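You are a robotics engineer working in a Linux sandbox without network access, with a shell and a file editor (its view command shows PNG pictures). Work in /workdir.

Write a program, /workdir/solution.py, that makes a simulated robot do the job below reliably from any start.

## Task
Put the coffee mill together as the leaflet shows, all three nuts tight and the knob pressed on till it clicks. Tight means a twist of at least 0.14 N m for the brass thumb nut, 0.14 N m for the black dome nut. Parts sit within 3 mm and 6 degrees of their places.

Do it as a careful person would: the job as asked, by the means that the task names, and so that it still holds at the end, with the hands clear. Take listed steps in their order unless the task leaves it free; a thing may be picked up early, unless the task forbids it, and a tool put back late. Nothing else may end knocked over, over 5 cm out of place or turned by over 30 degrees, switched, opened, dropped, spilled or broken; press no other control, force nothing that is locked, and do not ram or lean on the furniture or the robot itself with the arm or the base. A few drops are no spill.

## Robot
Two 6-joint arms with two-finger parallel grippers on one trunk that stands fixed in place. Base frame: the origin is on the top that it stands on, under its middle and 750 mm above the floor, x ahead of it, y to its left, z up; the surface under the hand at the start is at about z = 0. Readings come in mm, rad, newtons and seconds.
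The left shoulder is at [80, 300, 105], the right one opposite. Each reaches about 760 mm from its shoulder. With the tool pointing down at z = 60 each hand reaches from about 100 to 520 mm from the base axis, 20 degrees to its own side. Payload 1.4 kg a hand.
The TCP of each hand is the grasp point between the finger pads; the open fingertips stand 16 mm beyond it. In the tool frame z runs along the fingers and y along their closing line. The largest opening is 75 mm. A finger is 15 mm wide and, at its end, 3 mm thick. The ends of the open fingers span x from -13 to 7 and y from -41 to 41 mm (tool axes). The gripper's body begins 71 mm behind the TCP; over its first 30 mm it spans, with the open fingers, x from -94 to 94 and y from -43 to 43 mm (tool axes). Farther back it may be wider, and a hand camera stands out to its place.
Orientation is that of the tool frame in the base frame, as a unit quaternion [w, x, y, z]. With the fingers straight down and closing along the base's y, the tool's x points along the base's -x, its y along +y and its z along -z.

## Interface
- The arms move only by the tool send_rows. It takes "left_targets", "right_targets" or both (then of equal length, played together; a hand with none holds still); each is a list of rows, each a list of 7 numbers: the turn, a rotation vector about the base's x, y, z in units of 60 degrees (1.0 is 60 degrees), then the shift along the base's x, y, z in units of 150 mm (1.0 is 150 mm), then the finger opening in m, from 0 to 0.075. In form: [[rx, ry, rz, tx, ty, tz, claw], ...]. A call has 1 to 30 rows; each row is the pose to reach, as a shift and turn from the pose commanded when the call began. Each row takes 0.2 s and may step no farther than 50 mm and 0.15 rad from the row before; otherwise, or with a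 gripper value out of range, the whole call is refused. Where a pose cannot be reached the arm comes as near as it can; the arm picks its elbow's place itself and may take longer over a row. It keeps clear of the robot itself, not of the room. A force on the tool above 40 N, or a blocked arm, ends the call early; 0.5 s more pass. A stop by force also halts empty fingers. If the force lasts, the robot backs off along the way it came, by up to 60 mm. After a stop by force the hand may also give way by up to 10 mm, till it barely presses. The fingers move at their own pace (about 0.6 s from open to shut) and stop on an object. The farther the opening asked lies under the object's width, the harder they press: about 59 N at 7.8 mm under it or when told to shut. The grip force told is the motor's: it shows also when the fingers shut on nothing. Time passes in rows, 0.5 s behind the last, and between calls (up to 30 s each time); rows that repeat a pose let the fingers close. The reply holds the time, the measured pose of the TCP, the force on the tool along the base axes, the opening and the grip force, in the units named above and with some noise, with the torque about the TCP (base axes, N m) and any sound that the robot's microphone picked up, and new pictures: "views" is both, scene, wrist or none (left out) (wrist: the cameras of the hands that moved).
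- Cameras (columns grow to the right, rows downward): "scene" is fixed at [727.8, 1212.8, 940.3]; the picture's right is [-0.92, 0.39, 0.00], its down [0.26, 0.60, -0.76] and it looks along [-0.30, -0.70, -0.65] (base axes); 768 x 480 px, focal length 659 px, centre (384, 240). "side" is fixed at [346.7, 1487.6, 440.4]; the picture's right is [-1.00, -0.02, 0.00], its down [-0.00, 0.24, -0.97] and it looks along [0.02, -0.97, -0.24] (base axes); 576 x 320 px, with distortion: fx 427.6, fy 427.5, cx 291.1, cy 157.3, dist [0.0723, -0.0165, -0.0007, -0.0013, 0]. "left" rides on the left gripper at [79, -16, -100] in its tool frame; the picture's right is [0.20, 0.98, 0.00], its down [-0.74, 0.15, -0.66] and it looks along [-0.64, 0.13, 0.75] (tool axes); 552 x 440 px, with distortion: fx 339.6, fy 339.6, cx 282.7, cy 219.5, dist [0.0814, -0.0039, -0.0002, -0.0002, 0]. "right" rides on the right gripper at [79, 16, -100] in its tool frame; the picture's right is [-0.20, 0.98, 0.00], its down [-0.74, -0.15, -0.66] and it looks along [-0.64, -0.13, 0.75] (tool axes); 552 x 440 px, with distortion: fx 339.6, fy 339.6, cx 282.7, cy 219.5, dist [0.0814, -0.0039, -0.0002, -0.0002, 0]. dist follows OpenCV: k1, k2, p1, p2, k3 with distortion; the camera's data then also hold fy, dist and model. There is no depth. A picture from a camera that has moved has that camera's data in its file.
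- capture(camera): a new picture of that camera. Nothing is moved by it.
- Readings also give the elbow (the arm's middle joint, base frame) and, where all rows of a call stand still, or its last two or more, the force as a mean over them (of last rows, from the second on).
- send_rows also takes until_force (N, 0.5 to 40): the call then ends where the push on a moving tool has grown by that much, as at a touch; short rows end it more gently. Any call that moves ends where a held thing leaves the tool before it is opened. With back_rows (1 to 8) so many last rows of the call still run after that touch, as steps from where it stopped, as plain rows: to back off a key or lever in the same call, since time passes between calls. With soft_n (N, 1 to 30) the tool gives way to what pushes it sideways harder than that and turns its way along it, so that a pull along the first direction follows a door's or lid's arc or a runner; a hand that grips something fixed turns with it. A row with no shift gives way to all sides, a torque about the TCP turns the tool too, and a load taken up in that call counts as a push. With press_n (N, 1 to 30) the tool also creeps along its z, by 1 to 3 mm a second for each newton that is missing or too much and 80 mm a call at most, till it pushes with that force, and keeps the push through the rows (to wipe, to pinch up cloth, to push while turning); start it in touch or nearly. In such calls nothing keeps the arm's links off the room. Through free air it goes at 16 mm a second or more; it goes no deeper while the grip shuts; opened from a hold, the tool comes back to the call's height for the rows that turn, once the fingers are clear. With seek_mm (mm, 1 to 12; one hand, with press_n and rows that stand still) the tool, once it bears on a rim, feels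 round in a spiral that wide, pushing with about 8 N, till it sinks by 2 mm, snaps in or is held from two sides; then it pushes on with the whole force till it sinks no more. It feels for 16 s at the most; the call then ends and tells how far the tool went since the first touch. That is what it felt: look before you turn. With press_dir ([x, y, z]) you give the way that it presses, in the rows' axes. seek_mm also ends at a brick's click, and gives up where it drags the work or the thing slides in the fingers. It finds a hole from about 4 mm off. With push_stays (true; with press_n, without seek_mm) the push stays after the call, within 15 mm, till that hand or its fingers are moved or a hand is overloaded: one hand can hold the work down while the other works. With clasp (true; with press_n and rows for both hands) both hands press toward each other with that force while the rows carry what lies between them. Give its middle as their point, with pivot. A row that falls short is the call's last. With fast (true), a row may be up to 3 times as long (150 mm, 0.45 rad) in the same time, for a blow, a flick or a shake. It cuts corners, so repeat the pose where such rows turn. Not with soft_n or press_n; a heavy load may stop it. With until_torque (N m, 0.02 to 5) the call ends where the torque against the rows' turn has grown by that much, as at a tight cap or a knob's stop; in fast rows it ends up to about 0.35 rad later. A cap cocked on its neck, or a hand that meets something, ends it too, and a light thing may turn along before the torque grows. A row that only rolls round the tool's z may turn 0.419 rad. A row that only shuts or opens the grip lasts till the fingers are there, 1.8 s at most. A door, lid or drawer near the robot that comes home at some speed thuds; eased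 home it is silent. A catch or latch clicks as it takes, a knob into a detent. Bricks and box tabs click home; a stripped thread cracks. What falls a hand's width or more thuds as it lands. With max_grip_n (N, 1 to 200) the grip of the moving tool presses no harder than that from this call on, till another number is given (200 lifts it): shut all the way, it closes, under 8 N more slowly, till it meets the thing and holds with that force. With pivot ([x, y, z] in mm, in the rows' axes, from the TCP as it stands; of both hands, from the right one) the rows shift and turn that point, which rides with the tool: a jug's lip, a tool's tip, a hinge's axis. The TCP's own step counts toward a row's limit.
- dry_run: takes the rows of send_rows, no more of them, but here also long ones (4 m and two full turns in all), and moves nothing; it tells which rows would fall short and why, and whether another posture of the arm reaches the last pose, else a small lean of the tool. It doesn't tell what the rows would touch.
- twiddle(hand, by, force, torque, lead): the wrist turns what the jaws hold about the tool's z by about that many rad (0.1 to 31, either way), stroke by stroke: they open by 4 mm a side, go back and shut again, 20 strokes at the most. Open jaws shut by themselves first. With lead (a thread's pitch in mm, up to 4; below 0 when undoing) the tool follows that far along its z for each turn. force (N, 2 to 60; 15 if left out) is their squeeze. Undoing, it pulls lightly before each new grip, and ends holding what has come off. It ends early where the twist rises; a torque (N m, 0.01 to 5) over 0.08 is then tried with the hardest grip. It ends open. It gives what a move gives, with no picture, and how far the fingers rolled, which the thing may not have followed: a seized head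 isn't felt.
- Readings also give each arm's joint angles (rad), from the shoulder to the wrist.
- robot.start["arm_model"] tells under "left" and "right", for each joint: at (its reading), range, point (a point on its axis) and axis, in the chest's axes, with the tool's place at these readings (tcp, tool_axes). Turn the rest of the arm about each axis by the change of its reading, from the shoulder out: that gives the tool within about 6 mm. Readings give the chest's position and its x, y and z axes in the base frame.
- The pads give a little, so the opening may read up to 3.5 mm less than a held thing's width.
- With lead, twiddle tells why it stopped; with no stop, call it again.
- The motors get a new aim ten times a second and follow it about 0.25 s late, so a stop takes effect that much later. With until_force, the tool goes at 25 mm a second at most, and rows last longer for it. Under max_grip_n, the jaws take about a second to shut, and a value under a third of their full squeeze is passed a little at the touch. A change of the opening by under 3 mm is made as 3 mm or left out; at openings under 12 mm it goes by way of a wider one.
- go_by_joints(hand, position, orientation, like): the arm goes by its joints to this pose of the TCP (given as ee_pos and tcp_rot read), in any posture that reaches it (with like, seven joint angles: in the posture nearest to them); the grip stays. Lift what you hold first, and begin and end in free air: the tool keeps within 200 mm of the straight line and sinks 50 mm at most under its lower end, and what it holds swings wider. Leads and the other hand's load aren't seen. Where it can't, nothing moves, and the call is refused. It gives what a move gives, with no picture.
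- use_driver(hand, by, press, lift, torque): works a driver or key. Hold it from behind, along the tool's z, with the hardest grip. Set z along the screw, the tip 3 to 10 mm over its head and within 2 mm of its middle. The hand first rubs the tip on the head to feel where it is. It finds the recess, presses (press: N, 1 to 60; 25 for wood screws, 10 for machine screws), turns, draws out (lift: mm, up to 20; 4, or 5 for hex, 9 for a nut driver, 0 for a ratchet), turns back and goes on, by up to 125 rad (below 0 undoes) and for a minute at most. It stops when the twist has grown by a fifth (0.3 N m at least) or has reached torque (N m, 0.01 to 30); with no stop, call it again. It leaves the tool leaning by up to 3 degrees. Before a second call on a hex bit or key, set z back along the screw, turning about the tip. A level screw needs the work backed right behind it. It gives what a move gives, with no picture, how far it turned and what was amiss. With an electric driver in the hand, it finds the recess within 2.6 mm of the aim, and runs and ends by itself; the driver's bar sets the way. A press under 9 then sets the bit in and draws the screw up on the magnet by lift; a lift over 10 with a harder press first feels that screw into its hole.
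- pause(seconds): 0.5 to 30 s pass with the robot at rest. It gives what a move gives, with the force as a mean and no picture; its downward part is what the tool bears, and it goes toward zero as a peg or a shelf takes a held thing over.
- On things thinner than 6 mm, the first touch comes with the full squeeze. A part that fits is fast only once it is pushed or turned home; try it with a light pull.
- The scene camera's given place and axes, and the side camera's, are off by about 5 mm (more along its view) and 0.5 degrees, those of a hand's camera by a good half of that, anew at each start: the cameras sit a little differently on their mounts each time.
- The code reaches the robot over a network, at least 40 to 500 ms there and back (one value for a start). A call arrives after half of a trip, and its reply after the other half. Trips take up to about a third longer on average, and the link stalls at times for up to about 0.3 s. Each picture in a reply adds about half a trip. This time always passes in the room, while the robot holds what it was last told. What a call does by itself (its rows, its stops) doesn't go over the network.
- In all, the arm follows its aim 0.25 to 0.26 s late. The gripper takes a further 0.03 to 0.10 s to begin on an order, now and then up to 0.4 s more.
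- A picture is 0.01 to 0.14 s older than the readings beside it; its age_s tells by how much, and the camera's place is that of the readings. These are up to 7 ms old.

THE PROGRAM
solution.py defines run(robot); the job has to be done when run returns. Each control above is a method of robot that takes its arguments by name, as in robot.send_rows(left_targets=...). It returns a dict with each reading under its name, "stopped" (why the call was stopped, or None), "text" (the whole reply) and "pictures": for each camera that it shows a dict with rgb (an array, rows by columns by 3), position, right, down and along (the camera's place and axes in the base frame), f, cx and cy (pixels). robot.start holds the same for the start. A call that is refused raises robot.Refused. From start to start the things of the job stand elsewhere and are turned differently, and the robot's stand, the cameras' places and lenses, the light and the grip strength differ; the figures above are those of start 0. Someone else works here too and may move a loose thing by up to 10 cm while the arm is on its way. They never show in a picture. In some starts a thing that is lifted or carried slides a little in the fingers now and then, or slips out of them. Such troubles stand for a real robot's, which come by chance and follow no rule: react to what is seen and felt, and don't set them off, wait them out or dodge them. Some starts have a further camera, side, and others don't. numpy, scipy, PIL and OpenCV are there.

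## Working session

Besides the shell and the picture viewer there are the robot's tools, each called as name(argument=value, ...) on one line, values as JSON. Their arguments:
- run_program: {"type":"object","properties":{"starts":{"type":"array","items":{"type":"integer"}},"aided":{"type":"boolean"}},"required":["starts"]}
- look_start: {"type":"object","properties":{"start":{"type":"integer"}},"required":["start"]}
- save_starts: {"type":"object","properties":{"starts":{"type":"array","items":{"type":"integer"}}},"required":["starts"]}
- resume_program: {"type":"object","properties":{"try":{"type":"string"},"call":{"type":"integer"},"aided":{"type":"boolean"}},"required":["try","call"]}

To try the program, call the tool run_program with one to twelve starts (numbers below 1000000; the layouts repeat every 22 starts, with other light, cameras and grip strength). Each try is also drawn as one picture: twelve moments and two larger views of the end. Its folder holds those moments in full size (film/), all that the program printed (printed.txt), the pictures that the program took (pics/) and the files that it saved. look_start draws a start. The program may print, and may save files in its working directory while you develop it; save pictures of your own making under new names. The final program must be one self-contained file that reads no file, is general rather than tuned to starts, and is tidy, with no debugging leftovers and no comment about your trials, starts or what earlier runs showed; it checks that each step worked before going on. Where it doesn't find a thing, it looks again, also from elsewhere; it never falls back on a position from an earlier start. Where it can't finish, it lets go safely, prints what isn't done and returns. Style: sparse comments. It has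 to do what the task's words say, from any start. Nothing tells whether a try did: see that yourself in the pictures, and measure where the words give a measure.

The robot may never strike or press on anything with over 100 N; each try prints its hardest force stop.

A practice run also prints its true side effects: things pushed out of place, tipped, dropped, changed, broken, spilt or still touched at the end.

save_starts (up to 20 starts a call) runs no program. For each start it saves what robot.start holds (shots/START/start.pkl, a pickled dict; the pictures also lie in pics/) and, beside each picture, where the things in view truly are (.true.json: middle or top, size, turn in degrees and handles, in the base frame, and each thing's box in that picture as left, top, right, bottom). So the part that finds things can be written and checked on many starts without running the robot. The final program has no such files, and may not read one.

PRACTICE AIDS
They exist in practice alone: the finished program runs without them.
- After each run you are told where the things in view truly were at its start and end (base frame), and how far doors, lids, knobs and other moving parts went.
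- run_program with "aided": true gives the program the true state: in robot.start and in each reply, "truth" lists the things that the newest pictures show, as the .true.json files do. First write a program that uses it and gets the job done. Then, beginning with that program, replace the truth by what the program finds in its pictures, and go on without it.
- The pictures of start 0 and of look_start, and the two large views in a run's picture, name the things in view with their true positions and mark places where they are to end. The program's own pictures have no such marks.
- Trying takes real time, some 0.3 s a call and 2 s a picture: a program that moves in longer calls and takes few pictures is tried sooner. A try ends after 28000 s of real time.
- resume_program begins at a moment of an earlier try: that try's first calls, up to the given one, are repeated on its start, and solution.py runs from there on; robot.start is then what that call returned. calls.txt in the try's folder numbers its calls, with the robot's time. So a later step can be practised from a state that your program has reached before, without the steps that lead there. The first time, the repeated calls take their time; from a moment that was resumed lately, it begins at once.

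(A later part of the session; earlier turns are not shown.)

```bash
cd /workdir && cat src/75_planning.py
```

```text
# ---------------------------------------------------------------- where parts are held and where they belong

TURNS = np.arange(24) * PI / 12


class Hold:
    """Where an upright part is pinched: fingertips down to `level`, across `width`, first opened by `gap` more.
    With a gap below zero the fingers go into a hollow and spread. A `spare` hold is for carrying only."""

    def __init__(self, level, width, headings=TURNS / DEG, at=(0, 0), gap=20, leans=range(-132, 133, 6), spare=False,
                 frame=np.eye(4)):
        self.level, self.width, self.at, self.spare, self.frame = level, width, at, spare, frame
        self.opening, self.shut = width + gap, 0.0 if gap > 0 else OPEN
        self.tools = [self.tool(heading * DEG, lean * DEG) for heading in headings for lean in leans]

    def tool(self, heading, lean):
        R = hand_turn(heading, lean)
        p = vec(*self.at, 0) - R @ PAD
        p[2] = self.level - min(R[2] @ (x, 0, TIP) for x in (-5.4, 5.9))
        return self.frame @ pose(p, R)


class Seat:
    """Where a part belongs on its parent. Along z of `frame` it is free above `clear`, may catch at the
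    `gates` and comes to rest or is let go at `rest`."""

    def __init__(self, parent, place, gates, clear, play, rest=0.0, lean=46, frame=np.eye(4), spot=(0, 0)):
        self.parent, self.place, self.gates, self.clear, self.play = parent, place, gates, clear, play
        self.rest, self.lean, self.frame, self.spot = rest, lean * DEG, frame, spot
        self.level = frame[2, 2] < 0.5

    def way(self, home):
        poses = [home @ self.frame @ pose((*self.spot, h)) @ inv(self.frame) for h in (self.rest, self.clear + 8)]
        return poses + [lifted(poses[-1], RISE)] * int(self.level)


RISE = 45.0
LYING = pose(R=[(0, 0, -1), (-1, 0, 0), (0, 1, 0)])
ACROSS = [h + d for h in (0, 180) for d in (0, 15, -15, 30, -30)]
HOLDS = {
    "body": [Hold(64, 28, gap=-16, leans=(16, 22, 28))],
    "drawer": [Hold(31, 7.9, (0, 180), (0, -3.95), 12)] + [
        Hold(22, 4.9, (90, 270), (x, 45), spare=True) for x in (-42, 42)],
    "ring": [Hold(14, 41.7, [h + d for h in (0, 180) for d in range(-45, 46, 15)])],
    "spindle": [Hold(50, 9.8)],
    "hopper": [Hold(36.5, 18.8, ACROSS, gap=16)] + [
        Hold(36.5, 3.1, (a - 90, a + 90), 38.5 * rz(a * DEG)[:2, 0], 16, range(30, 61, 6), True)
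        for a in (25, 40, 55, 125, 140, 155, 205, 220, 235, 305, 320, 335)],
    "nut": [Hold(4.5, 21.5, gap=16)],
    "lid": [Hold(7, 29.8)],
    "wheel": [Hold(1.5, 39)],
    "crank": [Hold(1, 23.3, (0, 15, -15, 180, 165, 195), gap=16)],
    "dome": [Hold(2.5, 21.4)],
    "knob": [Hold(22, 28.6), Hold(-6, 40, (0, 180), (0, 20), 16, range(-42, 49, 6), True, LYING)],
}
PUSHER = Hold(13, 0, (), (0, -31))
SEATS = {
    "drawer": Seat("body", (0, FRONT, SILL), [107.4], 109, 1.5, 38, 31, frame=pose((0, 107.35, 0)) @ FORWARD, spot=(0, 4.5)),
    "ring": Seat("body", (0, 0, POCKET), [14], 14, 1.0, 6),
    "spindle": Seat("body", (0, 0, POCKET), [8], 30, 0.6),
    "hopper": Seat("body", (0, 0, PLATE), [54.5, 41.9, 33.5, 17, 8], 91, 0.8),
    "nut 1": Seat("body", (STUD, STUD, PLATE + EAR), [12.5], 13, 0.8, 6.3),
    "nut 2": Seat("body", (-STUD, -STUD, PLATE + EAR), [12.5], 13, 0.8, 6.3),
    "lid": Seat("spindle", (0, 0, 60), [45, 32.4, 24], 45, 0.6),
    "wheel": Seat("spindle", (0, 0, 74), [31, 18.4, 10], 31, 0.8),
    "crank": Seat("spindle", (0, 0, 84), [21, 8.4], 21, 0.6),
    "dome": Seat("spindle", (0, 0, 91.4), [13.6], 14, 0.8, 6.7),
    "knob": Seat("crank", (CRANK, 0, 7.4), [15.8], 16, 0.6, 10, 31),
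}
STAND = Seat("block", (0, 0, 14), [8], 10, 0.6)
FOOT = (-70, -70), (70, 70)
LANE = (-52, -212), (52, -65)


class Move:
    """An arm, how it holds a thing (G: the tool in the thing's axes) and the pose that the thing is to get."""

    def __init__(self, arm, thing, hold, G, goal):
        self.arm, self.thing, self.hold, self.G, self.goal = arm, thing, hold, G, goal


def filled(P):
    """Points all over the convex figure that the points P span on the table."""
    corners = P[ConvexHull(P[:, :2]).vertices, :2]
    rim = np.vstack([np.linspace(a, b, math.ceil(norm(b - a) / 10), endpoint=False)
                     for a, b in zip(corners, np.roll(corners, -1, 0))])
    rim = rim[np.unique(np.round(rim / 7), axis=0, return_index=True)[1]]
    return np.vstack([rim.mean(0) + (rim[::k] - rim.mean(0)) * s for k, s in ((1, 1), (2, 0.65), (4, 0.3))])


def corners_of(rectangle):
    return np.array([(x, y, 0) for x, _ in rectangle for _, y in rectangle], float)


def gaps(poses, rectangle, P):
    """For each pose, how far the points P stay outside a rectangle in its axes."""
    Q = (P - poses[:, None, :2, 3]) @ poses[:, :2, :2]
    return np.linalg.norm(np.maximum(np.maximum(rectangle[0] - Q, Q - rectangle[1]), 0), axis=2).min(1)


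def longest_run(good):
    """Indices of the longest unbroken stretch of a ring of flags, counting down."""
    n = len(good)
    runs = ([*itertools.takewhile(lambda i: good[i], ((k - j) % n for j in range(n)))] for k in range(n))
    return max(runs, key=len)


class Planner:
    def __init__(self, world):
        self.world, self.site, self.table, self.whim = world, None, None, 0.0
        self.holds = {kind: [hold for hold in holds for _ in hold.tools] for kind, holds in HOLDS.items()}
        self.tools = {kind: np.array([G for hold in holds for G in hold.tools]) for kind, holds in HOLDS.items()}
        self.spare = {kind: np.array([hold.spare for hold in holds]) for kind, holds in self.holds.items()}
        self.feet = np.vstack([circle(r, 40, *a.base[:2, 3]) for a in world.arms for r in (100, 60)] + [circle(60, 30)])
        self.swing = Solid([rod(CRANK + 9, -13, 24), rod(CRANK - 6, 7.5, 30, True)], 20, 2)

    def mark_table(self):
        """Take as table only what lies between the things that stand on it."""
        P = [self.outline(t) for t in self.world.things.values() if t.known]
        self.table = ConvexHull(np.vstack(P + [circle(40, 8, *a.base[:2, 3]) for a in self.world.arms] + [circle(40)]))

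    def on_table(self, poses, rectangle):
        P = (poses[:, None, :2, :2] @ corners_of(rectangle)[:, :2, None])[..., 0] + poses[:, None, :2, 3]
        return np.all(P @ self.table.equations[:, :2].T + self.table.equations[:, 2] < 10, (1, 2))

    def outline(self, thing):
        return filled(apply(thing.T, thing.solid.hull))

    def home(self, name, site=None):
        """Where a part will be, with the body at its site and the crank as the leaflet has it."""
        if name == "body":
            return self.site if site is None else site
        return self.home(SEATS[name].parent, site) @ pose(SEATS[name].place)

    def homes(self, thing):
        seat, turns = SEATS[thing.name], thing.solid.turns or 24
        parent = self.world[seat.parent]
        T = parent.T @ pose(seat.place) if parent.done else self.home(thing.name)
        turns = (4 if parent.done else 24) if thing.name == "crank" else turns
        return [T @ flat(0, 0, 2 * PI * k / turns) for k in range(turns)]

    # ------------------------------------------------------------ carrying a part

    def ease(self, arm, thing, ways, seat=None, grips=slice(None)):
        """The cost of each grip (columns) for taking a thing through each list of poses (rows)."""
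        T = np.asarray(ways)[:, :, None] @ self.tools[thing.kind][grips]
        lean, spare = np.arccos(np.clip(-T[..., 2, 2], -1, 1)), self.spare[thing.kind][grips]
        camera = T[..., :3, :] @ (87, 0, -107, 1) - arm.base[:3, 3] * (1, 1, 0)
        fine = (lean < seat.lean) & ~spare if seat else lean < 62 * DEG
        fine &= (np.abs(T[..., 2, 1]) < 0.2) & (T[..., 2, :] @ (-94, 0, -62, 1) > 2) & (camera[..., 2] > 21)
        fine &= np.hypot(camera[..., 0], camera[..., 1]) > 85
        cost = np.full(fine.shape, np.inf)
        cost[fine] = arm.strain(arm.backward(T[fine])) + 0.6 * lean[fine] ** 2
        return cost.max(1) + 0.5 * spare

    def passage(self, arm, thing, way, grip, obstacles):
        """Joint values for a grip along a list of poses, if the open hand has room there; else None."""
        G, opening = self.tools[thing.kind][grip], self.holds[thing.kind][grip].opening
        path = [arm.solve(T @ G, 0.03) for T in [way[0], lifted(way[0], 15), *way[1:]]]
        if any(q is None for q in path) or self.world.room(arm, path, opening, None, obstacles, -2, True) < 0.5:
            return None
        if thing.name != "body" and self.world.room(arm, path[:2], opening, None, [(thing.solid, way[0])], -2, True) < -0.5:
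            return None
        return path

    def takes(self, arm, thing, skip=(), most=40):
        """The easiest grips by which an arm can take a thing where it lies: {grip: (cost, joint values)}."""
        way = [thing.T, lifted(thing.T, self.rise(thing))]
        cost, obstacles = self.ease(arm, thing, [way])[0], self.world.obstacles(skip=[thing, *skip])
        cost, found = cost + self.whim * self.world.rng.random(len(cost)), {}
        for grip in np.argsort(cost)[:np.isfinite(cost).sum()]:
            path = self.passage(arm, thing, way, grip, obstacles) if len(found) < most else None
            if path:
                found[grip] = cost[grip], path
        return found

    def rise(self, thing):
        """How far a thing has to be lifted to come free."""
        seat = SEATS.get(thing.name)
        if seat and not seat.level and thing.parent is self.world[seat.parent]:
            return max(20.0, seat.clear + 8 - (thing.node.T[2, 3] - seat.place[2]))
        return RISE

    def choose(self, thing, goals, ways, extra, seat=None):
        """The cheapest move that takes a thing through one of the ways."""
        options, obstacles = [], self.world.obstacles(skip=[thing])
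        takes = {arm: self.takes(arm, thing, most=150) for arm in self.world.arms}
        for arm, found in takes.items():
            grips = list(found)
            cost = 2 * self.ease(arm, thing, ways, seat, grips) + [found[g][0] for g in grips] + extra[:, None]
            order = np.argsort(cost, None)[:min(1500, np.isfinite(cost).sum())]
            options += [(cost[k, n], arm, k, grips[n]) for k, n in zip(*np.unravel_index(order, cost.shape))]
        barred = set()
        for _, arm, k, grip in sorted(options, key=lambda o: o[0]):
            G = self.tools[thing.kind][grip]
            key = arm, *np.round((ways[k][0] @ G)[:3].ravel() * 20)
            if key in barred or (arm, grip) in barred:
                continue
            path = self.passage(arm, thing, ways[k], grip, obstacles)
            if path and not arm.allowed(takes[arm][grip][1][::-1]):
                barred.add((arm, grip))
            elif path and arm.allowed(path[::-1]):
                return Move(arm, thing, self.holds[thing.kind][grip], G, goals[k])
            else:
                barred.add(key)
        return None

    def to_seat(self, thing):
        seat, homes = SEATS[thing.name], self.homes(thing)
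        extra = np.zeros(len(homes))
        if thing.name == "crank":
            toward = bearing(self.world.right.base[:3, 3] - homes[0][:3, 3])
            extra += [abs(wrap(yaw_of(T) - toward)) < 50 * DEG for T in homes]
        move = self.choose(thing, homes, np.array([seat.way(T) for T in homes]), extra, seat)
        if move:
            move.goal = inv(self.world[seat.parent].T) @ move.goal
        return move

    def to_spot(self, thing, shun=None):
        """A move to a free spot of the table from which the thing is easier to fit."""
        world, seat = self.world, SEATS[thing.name]
        taken = [self.outline(t) for t in world.things.values() if t.known and t is not thing and not t.done]
        taken += [self.feet, filled(apply(self.site, corners_of(FOOT)))]
        if not world["drawer"].done and thing.name != "drawer":
            taken.append(filled(apply(self.site, corners_of(LANE) * (0.8, 1, 1))))
        if shun:
            taken += [circle(r, 30, *shun.middle[:2]) for r in (40, 80)]
        attitudes = [np.eye(4)] * (thing.name != "spindle")
        if tilt_of(thing.T) > 20 * DEG:
            attitudes.append(shifted(thing.T, thing.middle * (-1, -1, 0)))
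        gives = {arm: self.ease(arm, thing, [seat.way(T) for T in self.homes(thing)], seat).min(0)
                 for arm in world.arms}
        goals, extra = [], []
        for attitude in attitudes:
            shape = apply(attitude, thing.solid.hull)[:, :2]
            rectangle = shape.min(0), shape.max(0)
            spots = np.array([flat(x, y, yaw) for x in range(60, 520, 30) for y in range(-210, 720, 30) for yaw in TURNS])
            spots = spots[self.on_table(spots, rectangle)]
            gap = np.concatenate([gaps(s, rectangle, np.vstack(taken)) for s in np.array_split(spots, 12)])
            cost = (np.maximum(55 - gap, 0) / 30) ** 2 + np.linalg.norm(spots[:, :3, 3] - thing.middle, axis=1) / 1500
            ways = np.stack([spots @ attitude, lifted(spots @ attitude, RISE)], 1)[gap > 12]
            stands = tilt_of(attitude) < 20 * DEG
            promise = np.full(len(ways), np.inf)
            for arm, give in gives.items():
                then = 2 * give
                if not stands and goals:
                    some = np.array(goals[:400])
                    then = np.minimum(then, 3 + self.ease(arm, thing, np.stack([some, lifted(some, RISE)], 1)).min(0))
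                grips = np.argsort(then)[:min(150 if stands else 400, np.isfinite(then).sum())]
                if len(grips) and len(ways):
                    promise = np.minimum(promise, (self.ease(arm, thing, ways, grips=grips) + then[grips]).min(1))
            cost = cost[gap > 12] + np.minimum(promise, 15) + 0.3 * world.rng.random(len(ways))
            cost[np.abs(ways[:, 0] - thing.T)[:, :3].reshape(-1, 12) @ np.tile((20, 20, 20, 1), 3) < 60] += 15
            best = np.argsort(cost)[:1200]
            goals, extra = goals + list(ways[best, 0]), extra + list(cost[best])
        if not goals:
            return None
        ways = np.stack([goals, lifted(goals, RISE)], 1)
        return self.choose(thing, goals, ways, np.array(extra))

    def loose(self):
        return [t for t in self.world.things.values() if t.known and t.name in SEATS and not t.parent]

    def can_take(self, thing, skip):
        return any(self.takes(arm, thing, skip, 1) for arm in self.world.arms)

    def to_clear(self, thing, possible=None):
        """A move that takes away a neighbour which keeps the hands from a thing."""
        near = [t for t in self.loose() if t is not thing and norm(t.middle - thing.middle) < 320]
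        near.sort(key=lambda t: norm(t.middle - thing.middle))
        for skip in [[t] for t in near] + [near[:n] for n in range(2, len(near) + 1)]:
            if (possible or self.can_take)(thing, skip):
                for other in skip:
                    move = self.to_spot(other, thing)
                    if move:
                        return move
        return None

    def raking(self, thing, skip=()):
        """An arm, its opening, a tool pose that lays a finger over a far thing and the pull that brings it in."""
        world, options = self.world, []
        arm = min(world.arms, key=lambda a: norm(thing.middle - a.base[:3, 3]))
        reach = (thing.middle - arm.base[:3, 3]) * (1, 1, 0)
        out, obstacles = unit(reach), world.obstacles(skip=[thing, *skip])
        size = ((apply(thing.T, thing.solid.hull) - thing.middle) @ out).max()
        for beyond, lean, side, width in itertools.product((24, 16, 8, 0, -8), range(44, 84, 3), (1, -1), (0, OPEN)):
            R = hand_turn(bearing(out), lean * DEG, side * PI / 2)
            finger = (SKIN + (0, width / 2, 0)) * (1, -np.sign(R[2, 1]), 1) @ R.T
            T = pose(thing.middle + out * (size + beyond) - finger[:8].mean(0), R)
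            T[2, 3] = -finger[:, 2].min()
            options.append((lean - 0.7 * beyond + width / 20 + 3 * (side != arm.side), width, T, size + beyond))
        for _, width, T, lap in sorted(options, key=lambda o: o[0]) if norm(reach) > 520 else ():
            for pull in (110, 75, 45) if arm.solve(lifted(T, RISE), 0.01) is not None else ():
                way = [lifted(T, RISE)] + [shifted(T, -out * d) for d in np.linspace(0, lap + pull, 6)]
                path = [arm.solve(P, 0.01) for P in way]
                if all(q is not None for q in path) and world.room(arm, path, width, None, [], -2, True) > 0:
                    if world.room(arm, path, width, None, obstacles, -20, True) > 12:
                        return arm, width, T, -out * (lap + pull)
        return None

    def pushing(self, drawer, only=None):
        """An arm and its tool poses (above, before the knob, with the drawer shut) to push the drawer in."""
        world, options = self.world, []
        home, obstacles = world["body"].T @ pose(SEATS["drawer"].place), world.obstacles(skip=[drawer])
        before = home @ pose((0, min(0, (inv(home) @ drawer.T)[1, 3]) - 12, 0))
        for arm, heading, lean in itertools.product([only] if only else world.arms, (0, PI), range(-24, 37, 6)):
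            G = turned(PUSHER.tool(heading, lean * DEG), vec(10 * DEG, 0, 0), vec(0, -31, 13))
            poses = [lifted(before @ G, RISE), before @ G, home @ G]
            path = [arm.solve(T, 0.05) for T in poses]
            if all(q is not None for q in path) and world.room(arm, path, 0, None, obstacles, alone=True) > 2:
                options.append((max(arm.strain(q) for q in path) + (lean * DEG) ** 2, arm, poses))
        if not options:
            raise Stuck("the drawer cannot be pushed in")
        return min(options, key=lambda o: o[0])[1:]

    # ------------------------------------------------------------ turning a nut

    def mill(self, site, names=("body", "drawer", "spindle", "hopper")):
        """What stands in the way of the hands once the mill is built up at a site."""
        world = self.world
        return ([(world[n].solid, self.home(n, site)) for n in names] +
                [(world[n].solid, world[n].T) for n in ("easel", "block") if world[n].known])

    def circles(self, arm, thing, axis, obstacles):
        """For some leans: the grip, and joint values at every turn about a nut where the open hand has room."""
        hold = HOLDS[thing.kind][0]
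        for lean in (8, 16, 24, 32, 40):
            G, ring = lifted(hold.tool(0, lean * DEG), 2.5 * (thing.kind == "dome")), []
            for turn in np.arange(48) * PI / 24:
                q = arm.solve(axis @ flat(0, 0, turn) @ G, 0.05)
                free = q is not None and self.world.room(arm, [q], hold.width + 12, None, obstacles, alone=True) > 2
                ring.append(q if free else None)
            yield G, ring

    def posts(self, arm, axis, obstacles, crank):
        """Tool poses (outside, inside the crank's circle) in which shut fingers bar the crank's way."""
        toward = bearing(arm.base[:3, 3] - axis[:3, 3])
        for side, lean in itertools.product(np.arange(-60, 61, 15) * DEG, (50 * DEG, 65 * DEG, 80 * DEG)):
            out, R = rz(toward + side)[:, 0], hand_turn(toward + side + PI, lean)
            poses = [pose(axis[:3, 3] + out * r - 24 * UP - R @ (5.9, 0, TIP), R) for r in (115, 70)]
            path = [arm.solve(T, 0.05) for T in poses]
            if crank is not None and abs(wrap(toward + side - crank)) < 25 * DEG or any(q is None for q in path):
                continue
            if self.world.room(arm, path, 0, None, obstacles, alone=True) > 8:
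                yield poses, outer_balls(arm, path[1], 0), float(arm.strain(path[1]))

    def turning(self, thing, site, obstacles, crank=None):
        """How to turn a nut: (worth, arm, grip, stroke as (from, to), the other hand's post), or None."""
        axis, options = self.home(thing.name, site), []
        for arm in self.world.arms:
            if options and max(o[0] for o in options) > 90 * DEG:
                break
            posts, extra = [(None, None, 0)], []
            if thing.name == "dome":
                posts = list(self.posts(self.world.other(arm), axis, obstacles, crank))
                extra = [(self.swing, self.home("crank", site))]
            for G, ring in self.circles(arm, thing, axis, obstacles + extra) if posts else ():
                hands = [q is not None and outer_balls(arm, q, 35) for q in ring]
                for post, shape, strain in posts:
                    run = longest_run([h is not False and (post is None or apart(h, shape) > 16) for h in hands])
                    span = (len(run) - 1) * PI / 24
                    if span > 45 * DEG:
                        worth = min(span, 170 * DEG) + 0.8 * (-G[2, 2] - 1) - 0.2 * strain
                        options.append((worth, arm, G, (run[0] * PI / 24, run[0] * PI / 24 - span), post))
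        return max(options, key=lambda o: o[0], default=None)

    # ------------------------------------------------------------ the body's site

    def level_way(self, arm, body, G, goal, obstacles):
        """Joint values that lift the body, carry it upright to a pose and hold it above that."""
        def polar(T):
            d = T[:3, 3] - arm.base[:3, 3]
            return vec(bearing(d), math.hypot(d[0], d[1]), wrap(yaw_of(T @ G @ pose(R=DOWN)) - bearing(d)))

        start, end, load = polar(body.T), polar(goal), (body, inv(G))
        n = 2 + int(np.abs((end - start) * (300, 1, 100)).max() / 15)
        for bulge, rise in itertools.product((0, 50, -50, 100, 160), (60, 75, 45, 90, 32)):
            path = []
            for t in np.linspace(0, 1, n):
                swing, far, turn = start + (end - start) * t + (0, bulge * math.sin(PI * t), 0)
                T = flat(*(arm.base[:2, 3] + far * rz(swing)[:2, 0]), swing + turn - yaw_of(G @ pose(R=DOWN)), rise)
                path.append(arm.solve(T @ G, 0.03))
            if all(q is not None for q in path) and self.world.room(arm, path, 15, load, obstacles, alone=True) > 14:
                return path
        return None

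    def to_site(self, site, skip=()):
        """A move of the body to a site, with its way; or None."""
        body = self.world["body"]
        obstacles = self.world.obstacles(skip=[body, *skip])
        for arm in self.world.arms:
            for grip in self.takes(arm, body, skip):
                G = self.tools["body"][grip]
                if self.passage(arm, body, [site, lifted(site, RISE)], grip, obstacles):
                    move = Move(arm, body, HOLDS["body"][0], G, site)
                    move.path = self.level_way(arm, body, G, site, obstacles)
                    if move.path:
                        return move
        return None

    def in_the_way(self, sites, moved):
        """For each loose part, at which of the sites it would have to be cleared away, and how near it is."""
        for thing in self.loose():
            foot, lane = (gaps(sites, rectangle, self.outline(thing)) for rectangle in (FOOT, LANE))
            yield thing, moved & (foot < 22) | (lane < 10) & (thing.name != "drawer"), foot

    def workable(self, site):
        """Whether the steps that need most room can be done at a site."""
        world, obstacles = self.world, self.mill(site, ["body"])
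        drawer, seat = world["drawer"], SEATS["drawer"]
        way = seat.way(self.home("drawer", site))
        if not any(self.passage(arm, drawer, way, grip, obstacles) for arm in world.arms
                   for grip in np.flatnonzero(np.isfinite(self.ease(arm, drawer, [way], seat)[0]))):
            return False
        plans = (self.turning(world[name], site, self.mill(site)) for name in ("dome", "nut 1", "nut 2"))
        return all(plan and plan[0] > 65 * DEG for plan in plans)

    def choose_site(self):
        """Choose where the mill is built: both arms reach it there and the drawer has room to go in."""
        world, body, left = self.world, self.world["body"], self.world.left
        sites = np.array([flat(*body.T[:2, 3], yaw_of(body.T))] + [
            flat(*(left.base[:2, 3] + far * rz(swing * DEG)[:2, 0]), yaw)
            for far in range(240, 390, 20) for swing in range(-78, 19, 4) for yaw in TURNS])
        moved = np.arange(len(sites)) > 0
        cost = moved * 3 + np.linalg.norm(sites[:, :3, 3] - body.T[:3, 3], axis=1) / 400
        cost += (np.maximum(np.linalg.norm(sites[:, :3, 3] - world.right.base[:3, 3], axis=1) - 600, 0) / 90) ** 2
        cost += (np.maximum(275 - np.linalg.norm(sites[:, :2, 3] - left.base[:2, 3], axis=1), 0) / 35) ** 2
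        fixed = np.vstack([self.feet] + [self.outline(world[n]) for n in ("easel", "block") if world[n].known])
        cost[(gaps(sites, LANE, fixed) < 10) | moved & ((gaps(sites, FOOT, fixed) < 22) | ~self.on_table(sites, FOOT))] = np.inf
        for thing, blocks, gap in self.in_the_way(sites, moved):
            cost += np.where(blocks, 2 + (thing.solid.radius > 60), np.maximum(45 - gap, 0) / 45)
        sites, moved, cost = (a[np.isfinite(cost)] for a in (sites, moved, cost))
        for name, weight in (("drawer", 0.7), ("hopper", 0.3), ("knob", 0.7)):
            seat, thing = SEATS[name], world[name]
            ways = sites[:, None] @ np.array(seat.way(self.home(name, np.eye(4))))
            relays = [1.5 * np.isinf(self.ease(arm, thing, [[thing.T]])) * (name == "drawer") for arm in world.arms]
            cost += np.min([weight * self.ease(arm, thing, ways, seat) + relay + (arm is not left)
                            for arm, relay in zip(world.arms, relays)], (0, 2))
        lifts = [self.ease(arm, body, np.stack([sites, lifted(sites, RISE)], 1)) +
                 self.ease(arm, body, [[body.T, lifted(body.T, 32)]]) for arm in world.arms]
        cost += np.where(moved, 0.3 * np.min(lifts, (0, 2)), 0)
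        for _ in range(40):
            k = np.argmin(cost)
            if not np.isfinite(cost[k]):
                break
            blockers = [thing for thing, blocks, _ in self.in_the_way(sites[[k]], moved[[k]]) if blocks[0]]
            alike = (np.linalg.norm(sites[:, :3, 3] - sites[k, :3, 3], axis=1) < 30) & (sites[:, :3, 0] @ sites[k, :3, 0] > 0.9)
            if (not moved[k] or self.to_site(sites[k], blockers)) and self.workable(sites[k]):
                self.site = sites[k]
                return bool(moved[k])
            cost[alike] += 1.5
            cost[k] = np.inf
        raise Stuck("there is no room to build the mill")
```

```bash
cd /workdir && cat src/80_handling.py
```

```text
# ---------------------------------------------------------------- fitting a held part

SPOTS = np.array([(x, y) for x in np.arange(-4, 4.1, 0.25) for y in np.arange(-4, 4.1, 0.25)])


class Fitting:
    """A held part on its way to its seat. Heights and offsets count from the seat, in its frame."""

    def __init__(self, world, move, seat=None):
        self.world, self.arm, self.thing, self.goal = world, move.arm, move.thing, move.goal
        self.seat = seat or SEATS[self.thing.name]
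        self.parent, self.depth = world[self.seat.parent], 9.0 if self.seat.level else 4.5
        self.spot, self.turn, self.doubt, self.drift = vec(*self.seat.spot), 0.0, 1.0, np.zeros(2)

    def offset(self):
        return twist(self.parent.T @ self.goal @ self.seat.frame, self.thing.T @ self.seat.frame)

    def tool_at(self, height, spot=None, turn=0.0):
        place = flat(*(self.spot if spot is None else spot), self.turn + turn, height)
        return self.parent.T @ self.goal @ self.seat.frame @ place @ inv(self.thing.node.T @ self.seat.frame)

    def joints(self, height, spot=None, rise=0.0, turn=0.0):
        q = self.arm.solve(lifted(self.tool_at(height, spot, turn), rise), 0.005)
        if q is None:
            raise Stuck(f"the {self.thing.name} cannot be brought to its place")
        return q

    def touched(self, height):
        U = (self.parent.tool() @ (self.goal @ self.seat.frame)).inverse() @ self.thing.tool() @ self.seat.frame
        self.world.belief.tell(U, pose(U.T[:3, 3] * (1, 1, 0) + height * UP, U.T[:3, :3]), (FREE, FREE, 0.5), FREE)

    def sink(self, height):
        """Aim the part at a height. Gives the height that it comes to."""
        now = self.offset()[2]
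        self.arm.follow([self.joints(h) for h in np.linspace(now, height, 2 + int(abs(now - height) / 5))[1:]], 6)
        return self.offset()[2]

    def peck(self, gate):
        """Try the likeliest spots on a rim in turn till the part sinks."""
        centre, play = vec(*self.seat.spot), self.seat.play
        spots = SPOTS * (1, 0.3 if self.seat.level else 1) + centre
        chance = np.exp(-0.5 * np.sum(SPOTS ** 2, 1) / self.doubt ** 2)
        near = cdist(spots, spots) < play + 0.3
        for _ in range(7):
            chance *= 1 - 0.85 * np.exp(-(np.linalg.norm(spots - self.offset()[:2], axis=1) / play) ** 4)
            spot = spots[np.argmax(near @ chance)]
            path = [self.joints(gate + h * self.depth, spot - self.drift) for h in (0.55, 0.55, -0.2, -1)]
            self.arm.follow([self.joints(gate + 0.55 * self.depth, self.offset()[:2])] + path)
            offset = self.offset()
            self.drift += 0.4 * (offset[:2] - spot)
            if offset[2] < gate - 0.4 * self.depth:
                self.spot = offset[:2]
                return True
        return False

    def rub(self, gate):
        """Slide and twirl a part that is already caught on the spindle to and fro, under a light push."""
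        arm, point = self.arm, self.thing.node.T[:3, 3]
        twirl = (11 if self.thing.name == "crank" else 3) * DEG
        for way in self.world.rng.uniform(0, PI) + vec(0, 1.9, 0.9, 2.6, 1.4):
            spot, rows = self.offset()[:2], []
            for push, turn in zip((1, 1, 0, -0.4, -0.7, -1, -1, 0, 0.4, 0.7, 1, 0), (1, 1, 0, -1, -1, 0) * 2):
                q = self.joints(gate - 0.3, spot, turn=turn * twirl)
                rows.append(q + arm.yielded(q, 3 * push * rz(way)[:, 0] - 2 * UP, point))
            arm.play(rows)
            if self.offset()[2] < gate - 1.6:
                self.spot = self.offset()[:2] / 2
                return True
        return False

    def pass_gate(self, gate):
        arm, above = self.arm, gate + 0.7 * self.depth
        caught = self.seat.parent == "spindle" and gate < self.seat.gates[0]
        if self.offset()[2] > above + 2:
            arm.line(self.tool_at(above), 10)
            self.world.watch(arm, self.parent)
        if self.offset()[2] > gate + 1:
            arm.settle(self.tool_at(min(above, self.offset()[2])), 0.6, (self.thing.node.T @ self.seat.frame)[:3, 3],
                       counts=(1, 1, 1 if self.seat.level else 0.2))
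        square = caught and self.thing.name == "crank"
        for self.turn in vec(*(0, 25, -25, 0, 45) if square else (0, 0, 1, -1, 0)) * DEG + self.turn:
            if self.sink(gate - self.depth) < gate - 0.45 * self.depth:
                return True
            self.world.watch(arm, self.parent)
            if self.offset()[2] < gate - 0.7 * self.depth:
                return True
            if abs(self.offset()[2] - gate) < 3:
                self.touched(gate)
            if caught and self.rub(gate) or not square and self.peck(gate):
                return True
            self.doubt *= 1.35
            arm.follow([self.joints(above, self.offset()[:2])])
            self.world.watch(arm, self.parent)
        return False

    def lower(self):
        """Bring the part in as far as it goes by itself."""
        seat, arm = self.seat, self.arm
        self.world.travel(arm, self.joints(seat.clear + 8, rise=RISE * seat.level))
        self.world.watch(arm, self.parent, True)
        if seat.level:
            arm.line(self.tool_at(seat.clear + 10))
            self.world.watch(arm, self.parent)
        for gate in seat.gates:
            if not self.pass_gate(gate):
                return False
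        if seat.level:
            self.sink(seat.rest)
            arm.line(self.tool_at(seat.rest, (0, -1)), 6)
            return self.offset()[2] < seat.rest + 12
        return any(self.sink(seat.rest - k * self.depth) < seat.rest + 2 for k in (0.9, 2))

    def withdraw(self):
        self.sink(self.seat.clear + 8)

    def press(self):
        """Push straight down, harder step by step, till the part clicks home."""
        arm, point, trim = self.arm, self.thing.node.T[:3, 3], np.zeros(6)
        arm.heard, self.spot = "", self.offset()[:2]
        for force in (4, 8, 12, 16, 20, 24, 28, 32, 36):
            q = self.joints(self.offset()[2])
            trim += 0.6 * (q - arm.q)
            arm.play([q + trim + arm.yielded(q, -force * UP, point)], 10)
            if "click" in arm.heard:
                break
        arm.play([arm.q], 12)
        return "click" in arm.heard


# ---------------------------------------------------------------- turning a nut

TWIST = 0.2


class Turning:
    """Strokes of a hand about a nut's axis. Turns count anticlockwise; a tightening stroke goes from hi to lo."""

    def __init__(self, world, thing, arm, G, stroke):
        self.world, self.thing, self.arm, self.G, (self.hi, self.lo) = world, thing, arm, G, stroke
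        self.opening, self.at = HOLDS[thing.kind][0].width + 12, self.hi
        self.place = np.add(SEATS[thing.name].place, UP * POCKET * (thing.name == "dome"))

    def tool_at(self, turn, height=0.0):
        return self.world["body"].T @ pose(self.place + height * UP, rz(turn)) @ self.G

    def arc(self, start, end, height=0.0, pace=0.25):
        turns = np.linspace(start, end, 1 + math.ceil(abs(end - start) / pace))[1:]
        path = [self.arm.solve(self.tool_at(turn, height), 0.005) for turn in turns]
        if any(q is None for q in path):
            raise Stuck(f"the {self.thing.name} cannot be turned")
        return path

    def enter(self):
        arm, world = self.arm, self.world
        arm.jaws(self.opening)
        for height, self.at in itertools.product((34, 26, 20), np.linspace(self.hi, self.lo, 6)):
            q = arm.solve(self.tool_at(self.at, height), 0.02)
            if q is not None and world.room(arm, [q], self.opening) > 2:
                break
        world.travel(arm, q, False)
        world.watch(arm, self.thing, True)
        arm.line(self.tool_at(self.at))
        world.watch(arm, self.thing)

    def stroke(self, start, end, force, pace=0.25, torque=None):
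        """Go to `start` with open fingers and turn to `end` with this grip. False if the twist stopped the hand."""
        arm = self.arm
        back = [arm.aim] + self.arc(self.at, start)
        arm.send(back + back[-1:] * 2, [self.opening] * (len(back) + 1) + [0], fast=True, max_grip_n=force)
        turn = self.arc(start, end, -1.0, pace)[:30]
        whole = arm.send(turn, fast=pace > 0.14, **({"until_torque": torque} if torque else {}))
        middle = (start + end) / 2
        self.at = middle + rotvec(arm.T[:3, :3] @ self.tool_at(middle)[:3, :3].T)[2]
        return whole

    def tighten(self):
        """Run the nut down in a light grip, then turn it slowly in a firm one till the twist stops the hand twice."""
        span, stops = self.hi - self.lo, 0
        for _ in range(math.ceil(7 * 2 * PI / span)):
            if not self.stroke(self.hi, self.lo, 15, torque=0.1):
                break
        for _ in range(math.ceil(7 * 2 * PI / span)):
            stops = 0 if self.stroke(self.hi, self.lo, 200, 0.12, TWIST) else stops + 1
            if stops > 1 and self.hi - self.at < 70 * DEG:
                return True
        return False

    def turn_back(self, angle):
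        self.arm.follow(self.arc(self.at, self.at + angle))
        self.at += angle

    def turn_by(self, angle):
        for part in np.diff(np.linspace(0, angle, 1 + math.ceil(abs(angle) / (self.hi - self.lo)))):
            start = min(max(self.at, self.lo - min(part, 0)), self.hi - max(part, 0))
            self.stroke(start, start + part, 27)
        self.arm.jaws(self.opening)

    def leave(self):
        self.arm.jaws(self.opening)
        self.world.rise(self.arm, 32)
```

```bash
cd /workdir && cat src/90_job.py
```

```text
# ---------------------------------------------------------------- the job

WEIGHT = 13.0
DROOP = turned(np.eye(4), vec(0, 12.5 * DEG, 0), vec(19.5, 0, 0))


class Job:
    def __init__(self, robot):
        self.world = World(robot)
        self.planner, self.finder, self.undo = Planner(self.world), Finder(self.world), {}
        self.troubles = 0

    # ------------------------------------------------------------ taking and putting down

    def grasp(self, move):
        """Shut the fingers on a thing as planned. False if it isn't where it was thought to be."""
        world, arm, thing, hold, G = self.world, move.arm, move.thing, move.hold, move.G
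        was, rise = thing.T, self.planner.rise(thing)
        arm.jaws(hold.opening + 4 * (hold.shut == 0))
        world.travel(arm, arm.solve(lifted(was @ G, rise), 0))
        if not world.check(arm, thing) or norm(thing.middle - apply(was, thing.solid.middle)) > 15:
            return False
        path, others = [arm.solve(lifted(thing.T @ G, h), 0.005) for h in (15, 0)], world.obstacles(skip=[thing])
        if any(q is None for q in path) or world.room(arm, path, hold.opening, None, others, -2) < -2:
            return False
        arm.opening = hold.opening
        arm.line(lifted(thing.T @ G, min(rise, 22)))
        world.look(arm, thing)
        arm.line(lifted(thing.T @ G, 1), 6)
        world.look(arm, thing)
        arm.settle(thing.T @ G, 0.8)
        arm.jaws(hold.shut)
        if abs(arm.width + 1.5 * (1 if hold.shut == 0 else -1) - hold.width) < 4:
            return True
        self.planner.whim += 0.5
        arm.jaws(hold.opening)
        world.rise(arm, rise)
        return False

    def take(self, move):
        world, arm, thing, rise = self.world, move.arm, move.thing, self.planner.rise(move.thing)
        if not self.grasp(move):
            return False
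        origin = self.undo[thing].goal if thing.on(world["body"]) and thing in self.undo else thing.T
        self.undo[thing] = Move(arm, thing, move.hold, move.G, thing.T if thing.name == "body" else origin)
        world.attach(arm, thing, apply(move.G, PAD))
        start, arm.load = arm.T, WEIGHT * (thing.name == "body")
        if not arm.line(lifted(start, rise), 8):
            raise Stuck(f"the {thing.name} is held fast")
        world.watch(arm)
        return True

    def put(self, move):
        """Set the held thing down on the table at the move's goal."""
        world, arm, thing = self.world, move.arm, move.thing

        def tool(height):
            return lifted(move.goal @ inv(thing.node.T), height)

        if thing.name != "body":
            world.travel(arm, arm.solve(tool(RISE), 0))
        world.look(arm, *world.near(move.goal[:3, 3]))
        arm.line(tool(8), 10)
        for depth in (3, 8):
            arm.line(tool(-depth), 5)
            if thing.T[2, 3] - move.goal[2, 3] > 1.5 - depth:
                break
        self.let_go(arm, move.hold.opening, None)
        world.rise(arm, RISE)
        world.check(arm, thing)

    def let_go(self, arm, opening, parent):
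        thing, arm.held, arm.load = arm.held, None, 0.0
        arm.follow([arm.q], 8)
        if parent:
            thing.hang(parent, spread(1.0, 2.0))
        else:
            thing.lay(thing.T, 2)
        arm.jaws(opening)

    def shift(self, move):
        if self.take(move):
            self.put(move)

    def fetch(self, thing):
        """Get a part into a hand that can fit it; it may have to be brought nearer, turned or freed first."""
        for _ in range(10):
            self.finder.find_lost()
            move = self.planner.to_seat(thing)
            if move and self.take(move):
                return move
            if not move:
                self.rearrange(thing)
        raise Stuck(f"the {thing.name} could not be taken")

    def rearrange(self, thing):
        move = self.planner.to_spot(thing) or self.planner.to_clear(thing)
        if not move and self.planner.raking(thing):
            self.rake(thing)
            return
        move = move or self.planner.to_clear(thing, self.planner.raking)
        if not move:
            raise Stuck(f"the {thing.name} is out of reach")
        self.shift(move)

    def rake(self, thing):
        """Draw a far thing nearer with a finger laid over it."""
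        world = self.world
        arm, width, T, pull = self.planner.raking(thing)
        arm.jaws(width)
        world.travel(arm, arm.solve(lifted(T, RISE), 0))
        if not world.check(arm, thing):
            return
        arm, width, T, pull = self.planner.raking(thing) or (arm, width, T, pull)
        arm.jaws(width)
        arm.line(lifted(T, RISE))
        arm.load = -1.5
        arm.line(T, 8)
        arm.line(shifted(T, pull), 7)
        arm.load = 0.0
        world.rise(arm, RISE + 10)
        thing.lose(thing.middle + pull / 2)

    # ------------------------------------------------------------ the steps

    def place_body(self, body):
        planner = self.planner
        moved = np.array([planner.choose_site()])
        for _ in range(10):
            self.finder.find_lost()
            blockers = [thing for thing, blocks, _ in planner.in_the_way(planner.site[None], moved) if blocks[0]]
            if blockers:
                self.rearrange(blockers[0])
                continue
            if moved[0]:
                move = planner.to_site(planner.site)
                if not move:
                    break
                if not self.take(move):
                    continue
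                move.arm.follow(move.path, 16)
                self.put(move)
                if not body.known or norm(twist(planner.site, body.T) * (1, 1, 1, 150, 150, 150)) > 30:
                    break
            planner.site, body.done = body.T, True
            return
        raise Stuck("the body could not be set in a good place")

    def insert(self, thing):
        """Fetch a part and bring it into its seat; it is still held."""
        move = self.fetch(thing)
        for _ in range(2):
            fitting = Fitting(self.world, move)
            if fitting.lower():
                return move, fitting
            fitting.withdraw()
        raise Stuck(f"the {thing.name} does not go in")

    def release(self, move, fitting, height):
        """Let go of a part, which then comes to rest at this height in its seat."""
        thing, seat = move.thing, fitting.seat
        place = move.goal @ seat.frame @ flat(0, 0, fitting.turn, height) @ inv(seat.frame)
        if thing.name == "crank":
            place = place @ DROOP
        self.let_go(move.arm, move.hold.opening, fitting.parent)
        thing.put(place, spread((0.6, 0.6, 0.4), (0.5, 0.5, 2)), fitting.parent, LOOSE.get(thing.name, spread(1.0, 2.0)))
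        self.world.rise(move.arm, 28)
        self.world.watch(move.arm, fitting.parent)

    def seated(self, arm, thing, height=0.0, tilt=4 * DEG):
        """Whether the camera shows a part in its seat."""
        seat = SEATS[thing.name]
        for _ in range(2):
            if self.world.check(arm, thing):
                T = thing.node.T
                miss = seat.frame[:3, :3].T @ (T[:3, 3] - seat.place)
                return abs(miss[2] - height) < 2.4 and norm(miss[:2]) < 2.8 and tilt_of(T) < tilt
        return False

    def fit(self, thing):
        move, fitting = self.insert(thing)
        self.release(move, fitting, 0.0)
        thing.done = self.seated(move.arm, thing, *((3.3, 16 * DEG) if thing.name == "crank" else ()))

    def fit_drawer(self, drawer):
        world, seat = self.world, SEATS["drawer"]
        if drawer.parent is None:
            move, fitting = self.insert(drawer)
            self.release(move, fitting, fitting.offset()[2])
        for beyond in (12, 30, 55):
            arm, poses = self.planner.pushing(drawer)
            arm.jaws(0)
            world.travel(arm, arm.solve(poses[0], 0))
            world.check(arm, drawer)
            arm, poses = self.planner.pushing(drawer, arm)
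            arm.line(poses[1])
            arm.line(poses[2], 8)
            arm.play([arm.q + arm.yielded(arm.q, world["body"].T[:3, 1] * beyond / 3, (0, 0, 8))], 8)
            gap = (arm.T[:3, 3] - poses[2][:3, 3]) @ -world["body"].T[:3, 1]
            drawer.put(pose(np.add(seat.place, (0, -max(gap, 0), 0))), spread((1, 3, 0.3), 1), world["body"], spread(2, 2))
            arm.line(shifted(poses[2], world["body"].T[:3, 1] * -(max(gap, 0) + 10)), 10)
            world.rise(arm, RISE)
            world.watch(arm, world["body"])
            if self.seated(arm, drawer):
                drawer.done = True
                return

    def fit_nut(self, nut):
        world, seat = self.world, SEATS[nut.name]
        if nut.parent is None:
            move, fitting = self.insert(nut)
            self.release(move, fitting, seat.rest)
        dome = nut.name == "dome"
        obstacles = world.obstacles(skip=[nut, world["crank"]] if dome else [nut])
        plan = self.planner.turning(nut, world["body"].T, obstacles, yaw_of(world["crank"].T) if dome else None)
        if not plan:
            raise Stuck(f"there is no room to turn the {nut.name}")
        _, arm, G, stroke, post = plan
        helper, turning = world.other(arm), Turning(world, nut, arm, G, stroke)
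        world.park(helper)
        turning.enter()
        if dome:
            helper.jaws(0)
            world.travel(helper, helper.solve(post[0], 0), False)
            world.watch(helper, world["hopper"])
            helper.line(post[1])
        tight = turning.tighten()
        nut.put(pose(seat.place), spread((0.4, 0.4, 0.3), 0.5), nut.parent, spread((1, 1, 4), 2))
        if dome:
            turning.turn_back(30 * DEG)
            arm.jaws(turning.opening)
            world.spin(yaw_of(flat(0, 0, bearing(post[1][:3, 3] - nut.middle) + 25 * DEG)))
            helper.line(post[0])
            world.check(helper, world["crank"])
            world.park(helper)
            for _ in range(3):
                turn = self.crank_error()
                if not tight or abs(turn) < 4 * DEG:
                    break
                turning.turn_by(turn)
                world.spin(yaw_of(world["crank"].T) + turn)
                world.look(arm, world["crank"])
        turning.leave()
        nut.done = self.seated(arm, nut) and tight

    def fit_knob(self, knob):
        move, fitting = self.insert(knob)
        clicked = fitting.press()
        self.release(move, fitting, 0.0)
        knob.done = self.seated(move.arm, knob) and clicked

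    def crank_error(self):
        return wrap(yaw_of(self.world["body"].T) - yaw_of(self.world["crank"].T))

    def point_crank(self):
        """Lead the crank round by its knob, toward where the leaflet has it."""
        world, knob = self.world, self.world["knob"]
        turn, axis = np.clip(self.crank_error(), -30 * DEG, 30 * DEG), world["spindle"].T[:3, 3]
        way = [shifted(knob.T, apply(turned(np.eye(4), UP * a, axis), knob.middle) - knob.middle)
               for a in np.linspace(0, turn, 4)[1:]]
        move = self.planner.choose(knob, way[-1:], np.array([[way[-1], lifted(way[-1], 28)]]), np.zeros(1))
        if not move or not self.grasp(move):
            raise Stuck("the crank could not be turned")
        arm, G = move.arm, inv(knob.T) @ move.arm.T
        for T in way:
            arm.line(T @ G, 6)
        arm.settle(way[-1] @ G, 1.0, counts=(1, 1, 0))
        arm.jaws(move.hold.opening)
        world.spin(bearing(apply(arm.T @ inv(G), knob.solid.middle) - axis))
        world.rise(arm, 28)
        world.check(arm, world["crank"])

    # ------------------------------------------------------------ the whole

    def put_back(self, move):
        if move.thing.name == "spindle" and tilt_of(move.goal) < 20 * DEG:
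            move = Move(move.arm, move.thing, move.hold, move.G, inv(self.world["block"].T) @ move.goal)
            fitting = Fitting(self.world, move, STAND)
            fitting.lower()
            self.release(move, fitting, 0.0)
        else:
            self.put(move)

    def recover(self):
        """Empty the hands and take them out of the way."""
        world = self.world
        for arm in sorted(world.arms, key=lambda a: a.T[2, 3]):
            thing, arm.load = arm.held, WEIGHT * (arm.held is world["body"])
            if thing and abs(arm.width - arm.held_width) > 5:
                arm.held, arm.load = None, 0.0
                thing.lose(thing.middle)
            elif thing:
                world.rise(arm, 30)
                self.put_back(self.undo[thing])
            elif arm.width > 5 and arm.squeeze > 5:
                arm.jaws(arm.width + 12)
            if norm((arm.q - arm.rest) * LEVER) > 30:
                world.rise(arm, RISE)
        for arm in world.arms:
            world.park(arm)

    def advance(self):
        """Do the first step that is still open. False if there is none."""
        world = self.world
        self.finder.find_lost()
        thing = next((world[name] for name in ("body", *SEATS) if not world[name].done), None)
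        if thing:
            steps = {"body": self.place_body, "drawer": self.fit_drawer, "nut": self.fit_nut, "dome": self.fit_nut,
                     "knob": self.fit_knob}
            steps.get(thing.kind, self.fit)(thing)
            if not thing.done:
                raise Stuck(f"the {thing.name} is not in its place")
        elif abs(self.crank_error()) > 3 * DEG:
            self.point_crank()
        else:
            return False
        return True

    def attempt(self, action):
        """Whether an action went through."""
        try:
            action()
            return True
        except (Stuck, self.world.robot.Refused) as trouble:
            print(trouble)
            return False

    def work(self):
        if self.planner.table is None:
            self.finder.survey()
            self.planner.mark_table()
        for _ in range(len(SEATS) + 8):
            if not self.advance():
                return
            self.troubles, self.planner.whim = 0, 0.0

    def run(self):
        for _ in range(16):
            if self.attempt(self.work) or self.troubles > 3:
                break
            self.troubles += 1
            self.planner.whim += 0.5
            self.attempt(self.recover)
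        for _ in range(3):
            if self.attempt(self.recover):
                break
        missing = [name for name in SEATS if not self.world[name].done]
        print("Not in place: " + ", ".join(missing) if missing else "The mill is put together.")


LOOSE = {"spindle": spread(0.3, (0.3, 0.3, 12)), "crank": about((19, 0, 0), spread(0.8, (2, 4, 5)))}


def run(robot):
    Job(robot).run()
```

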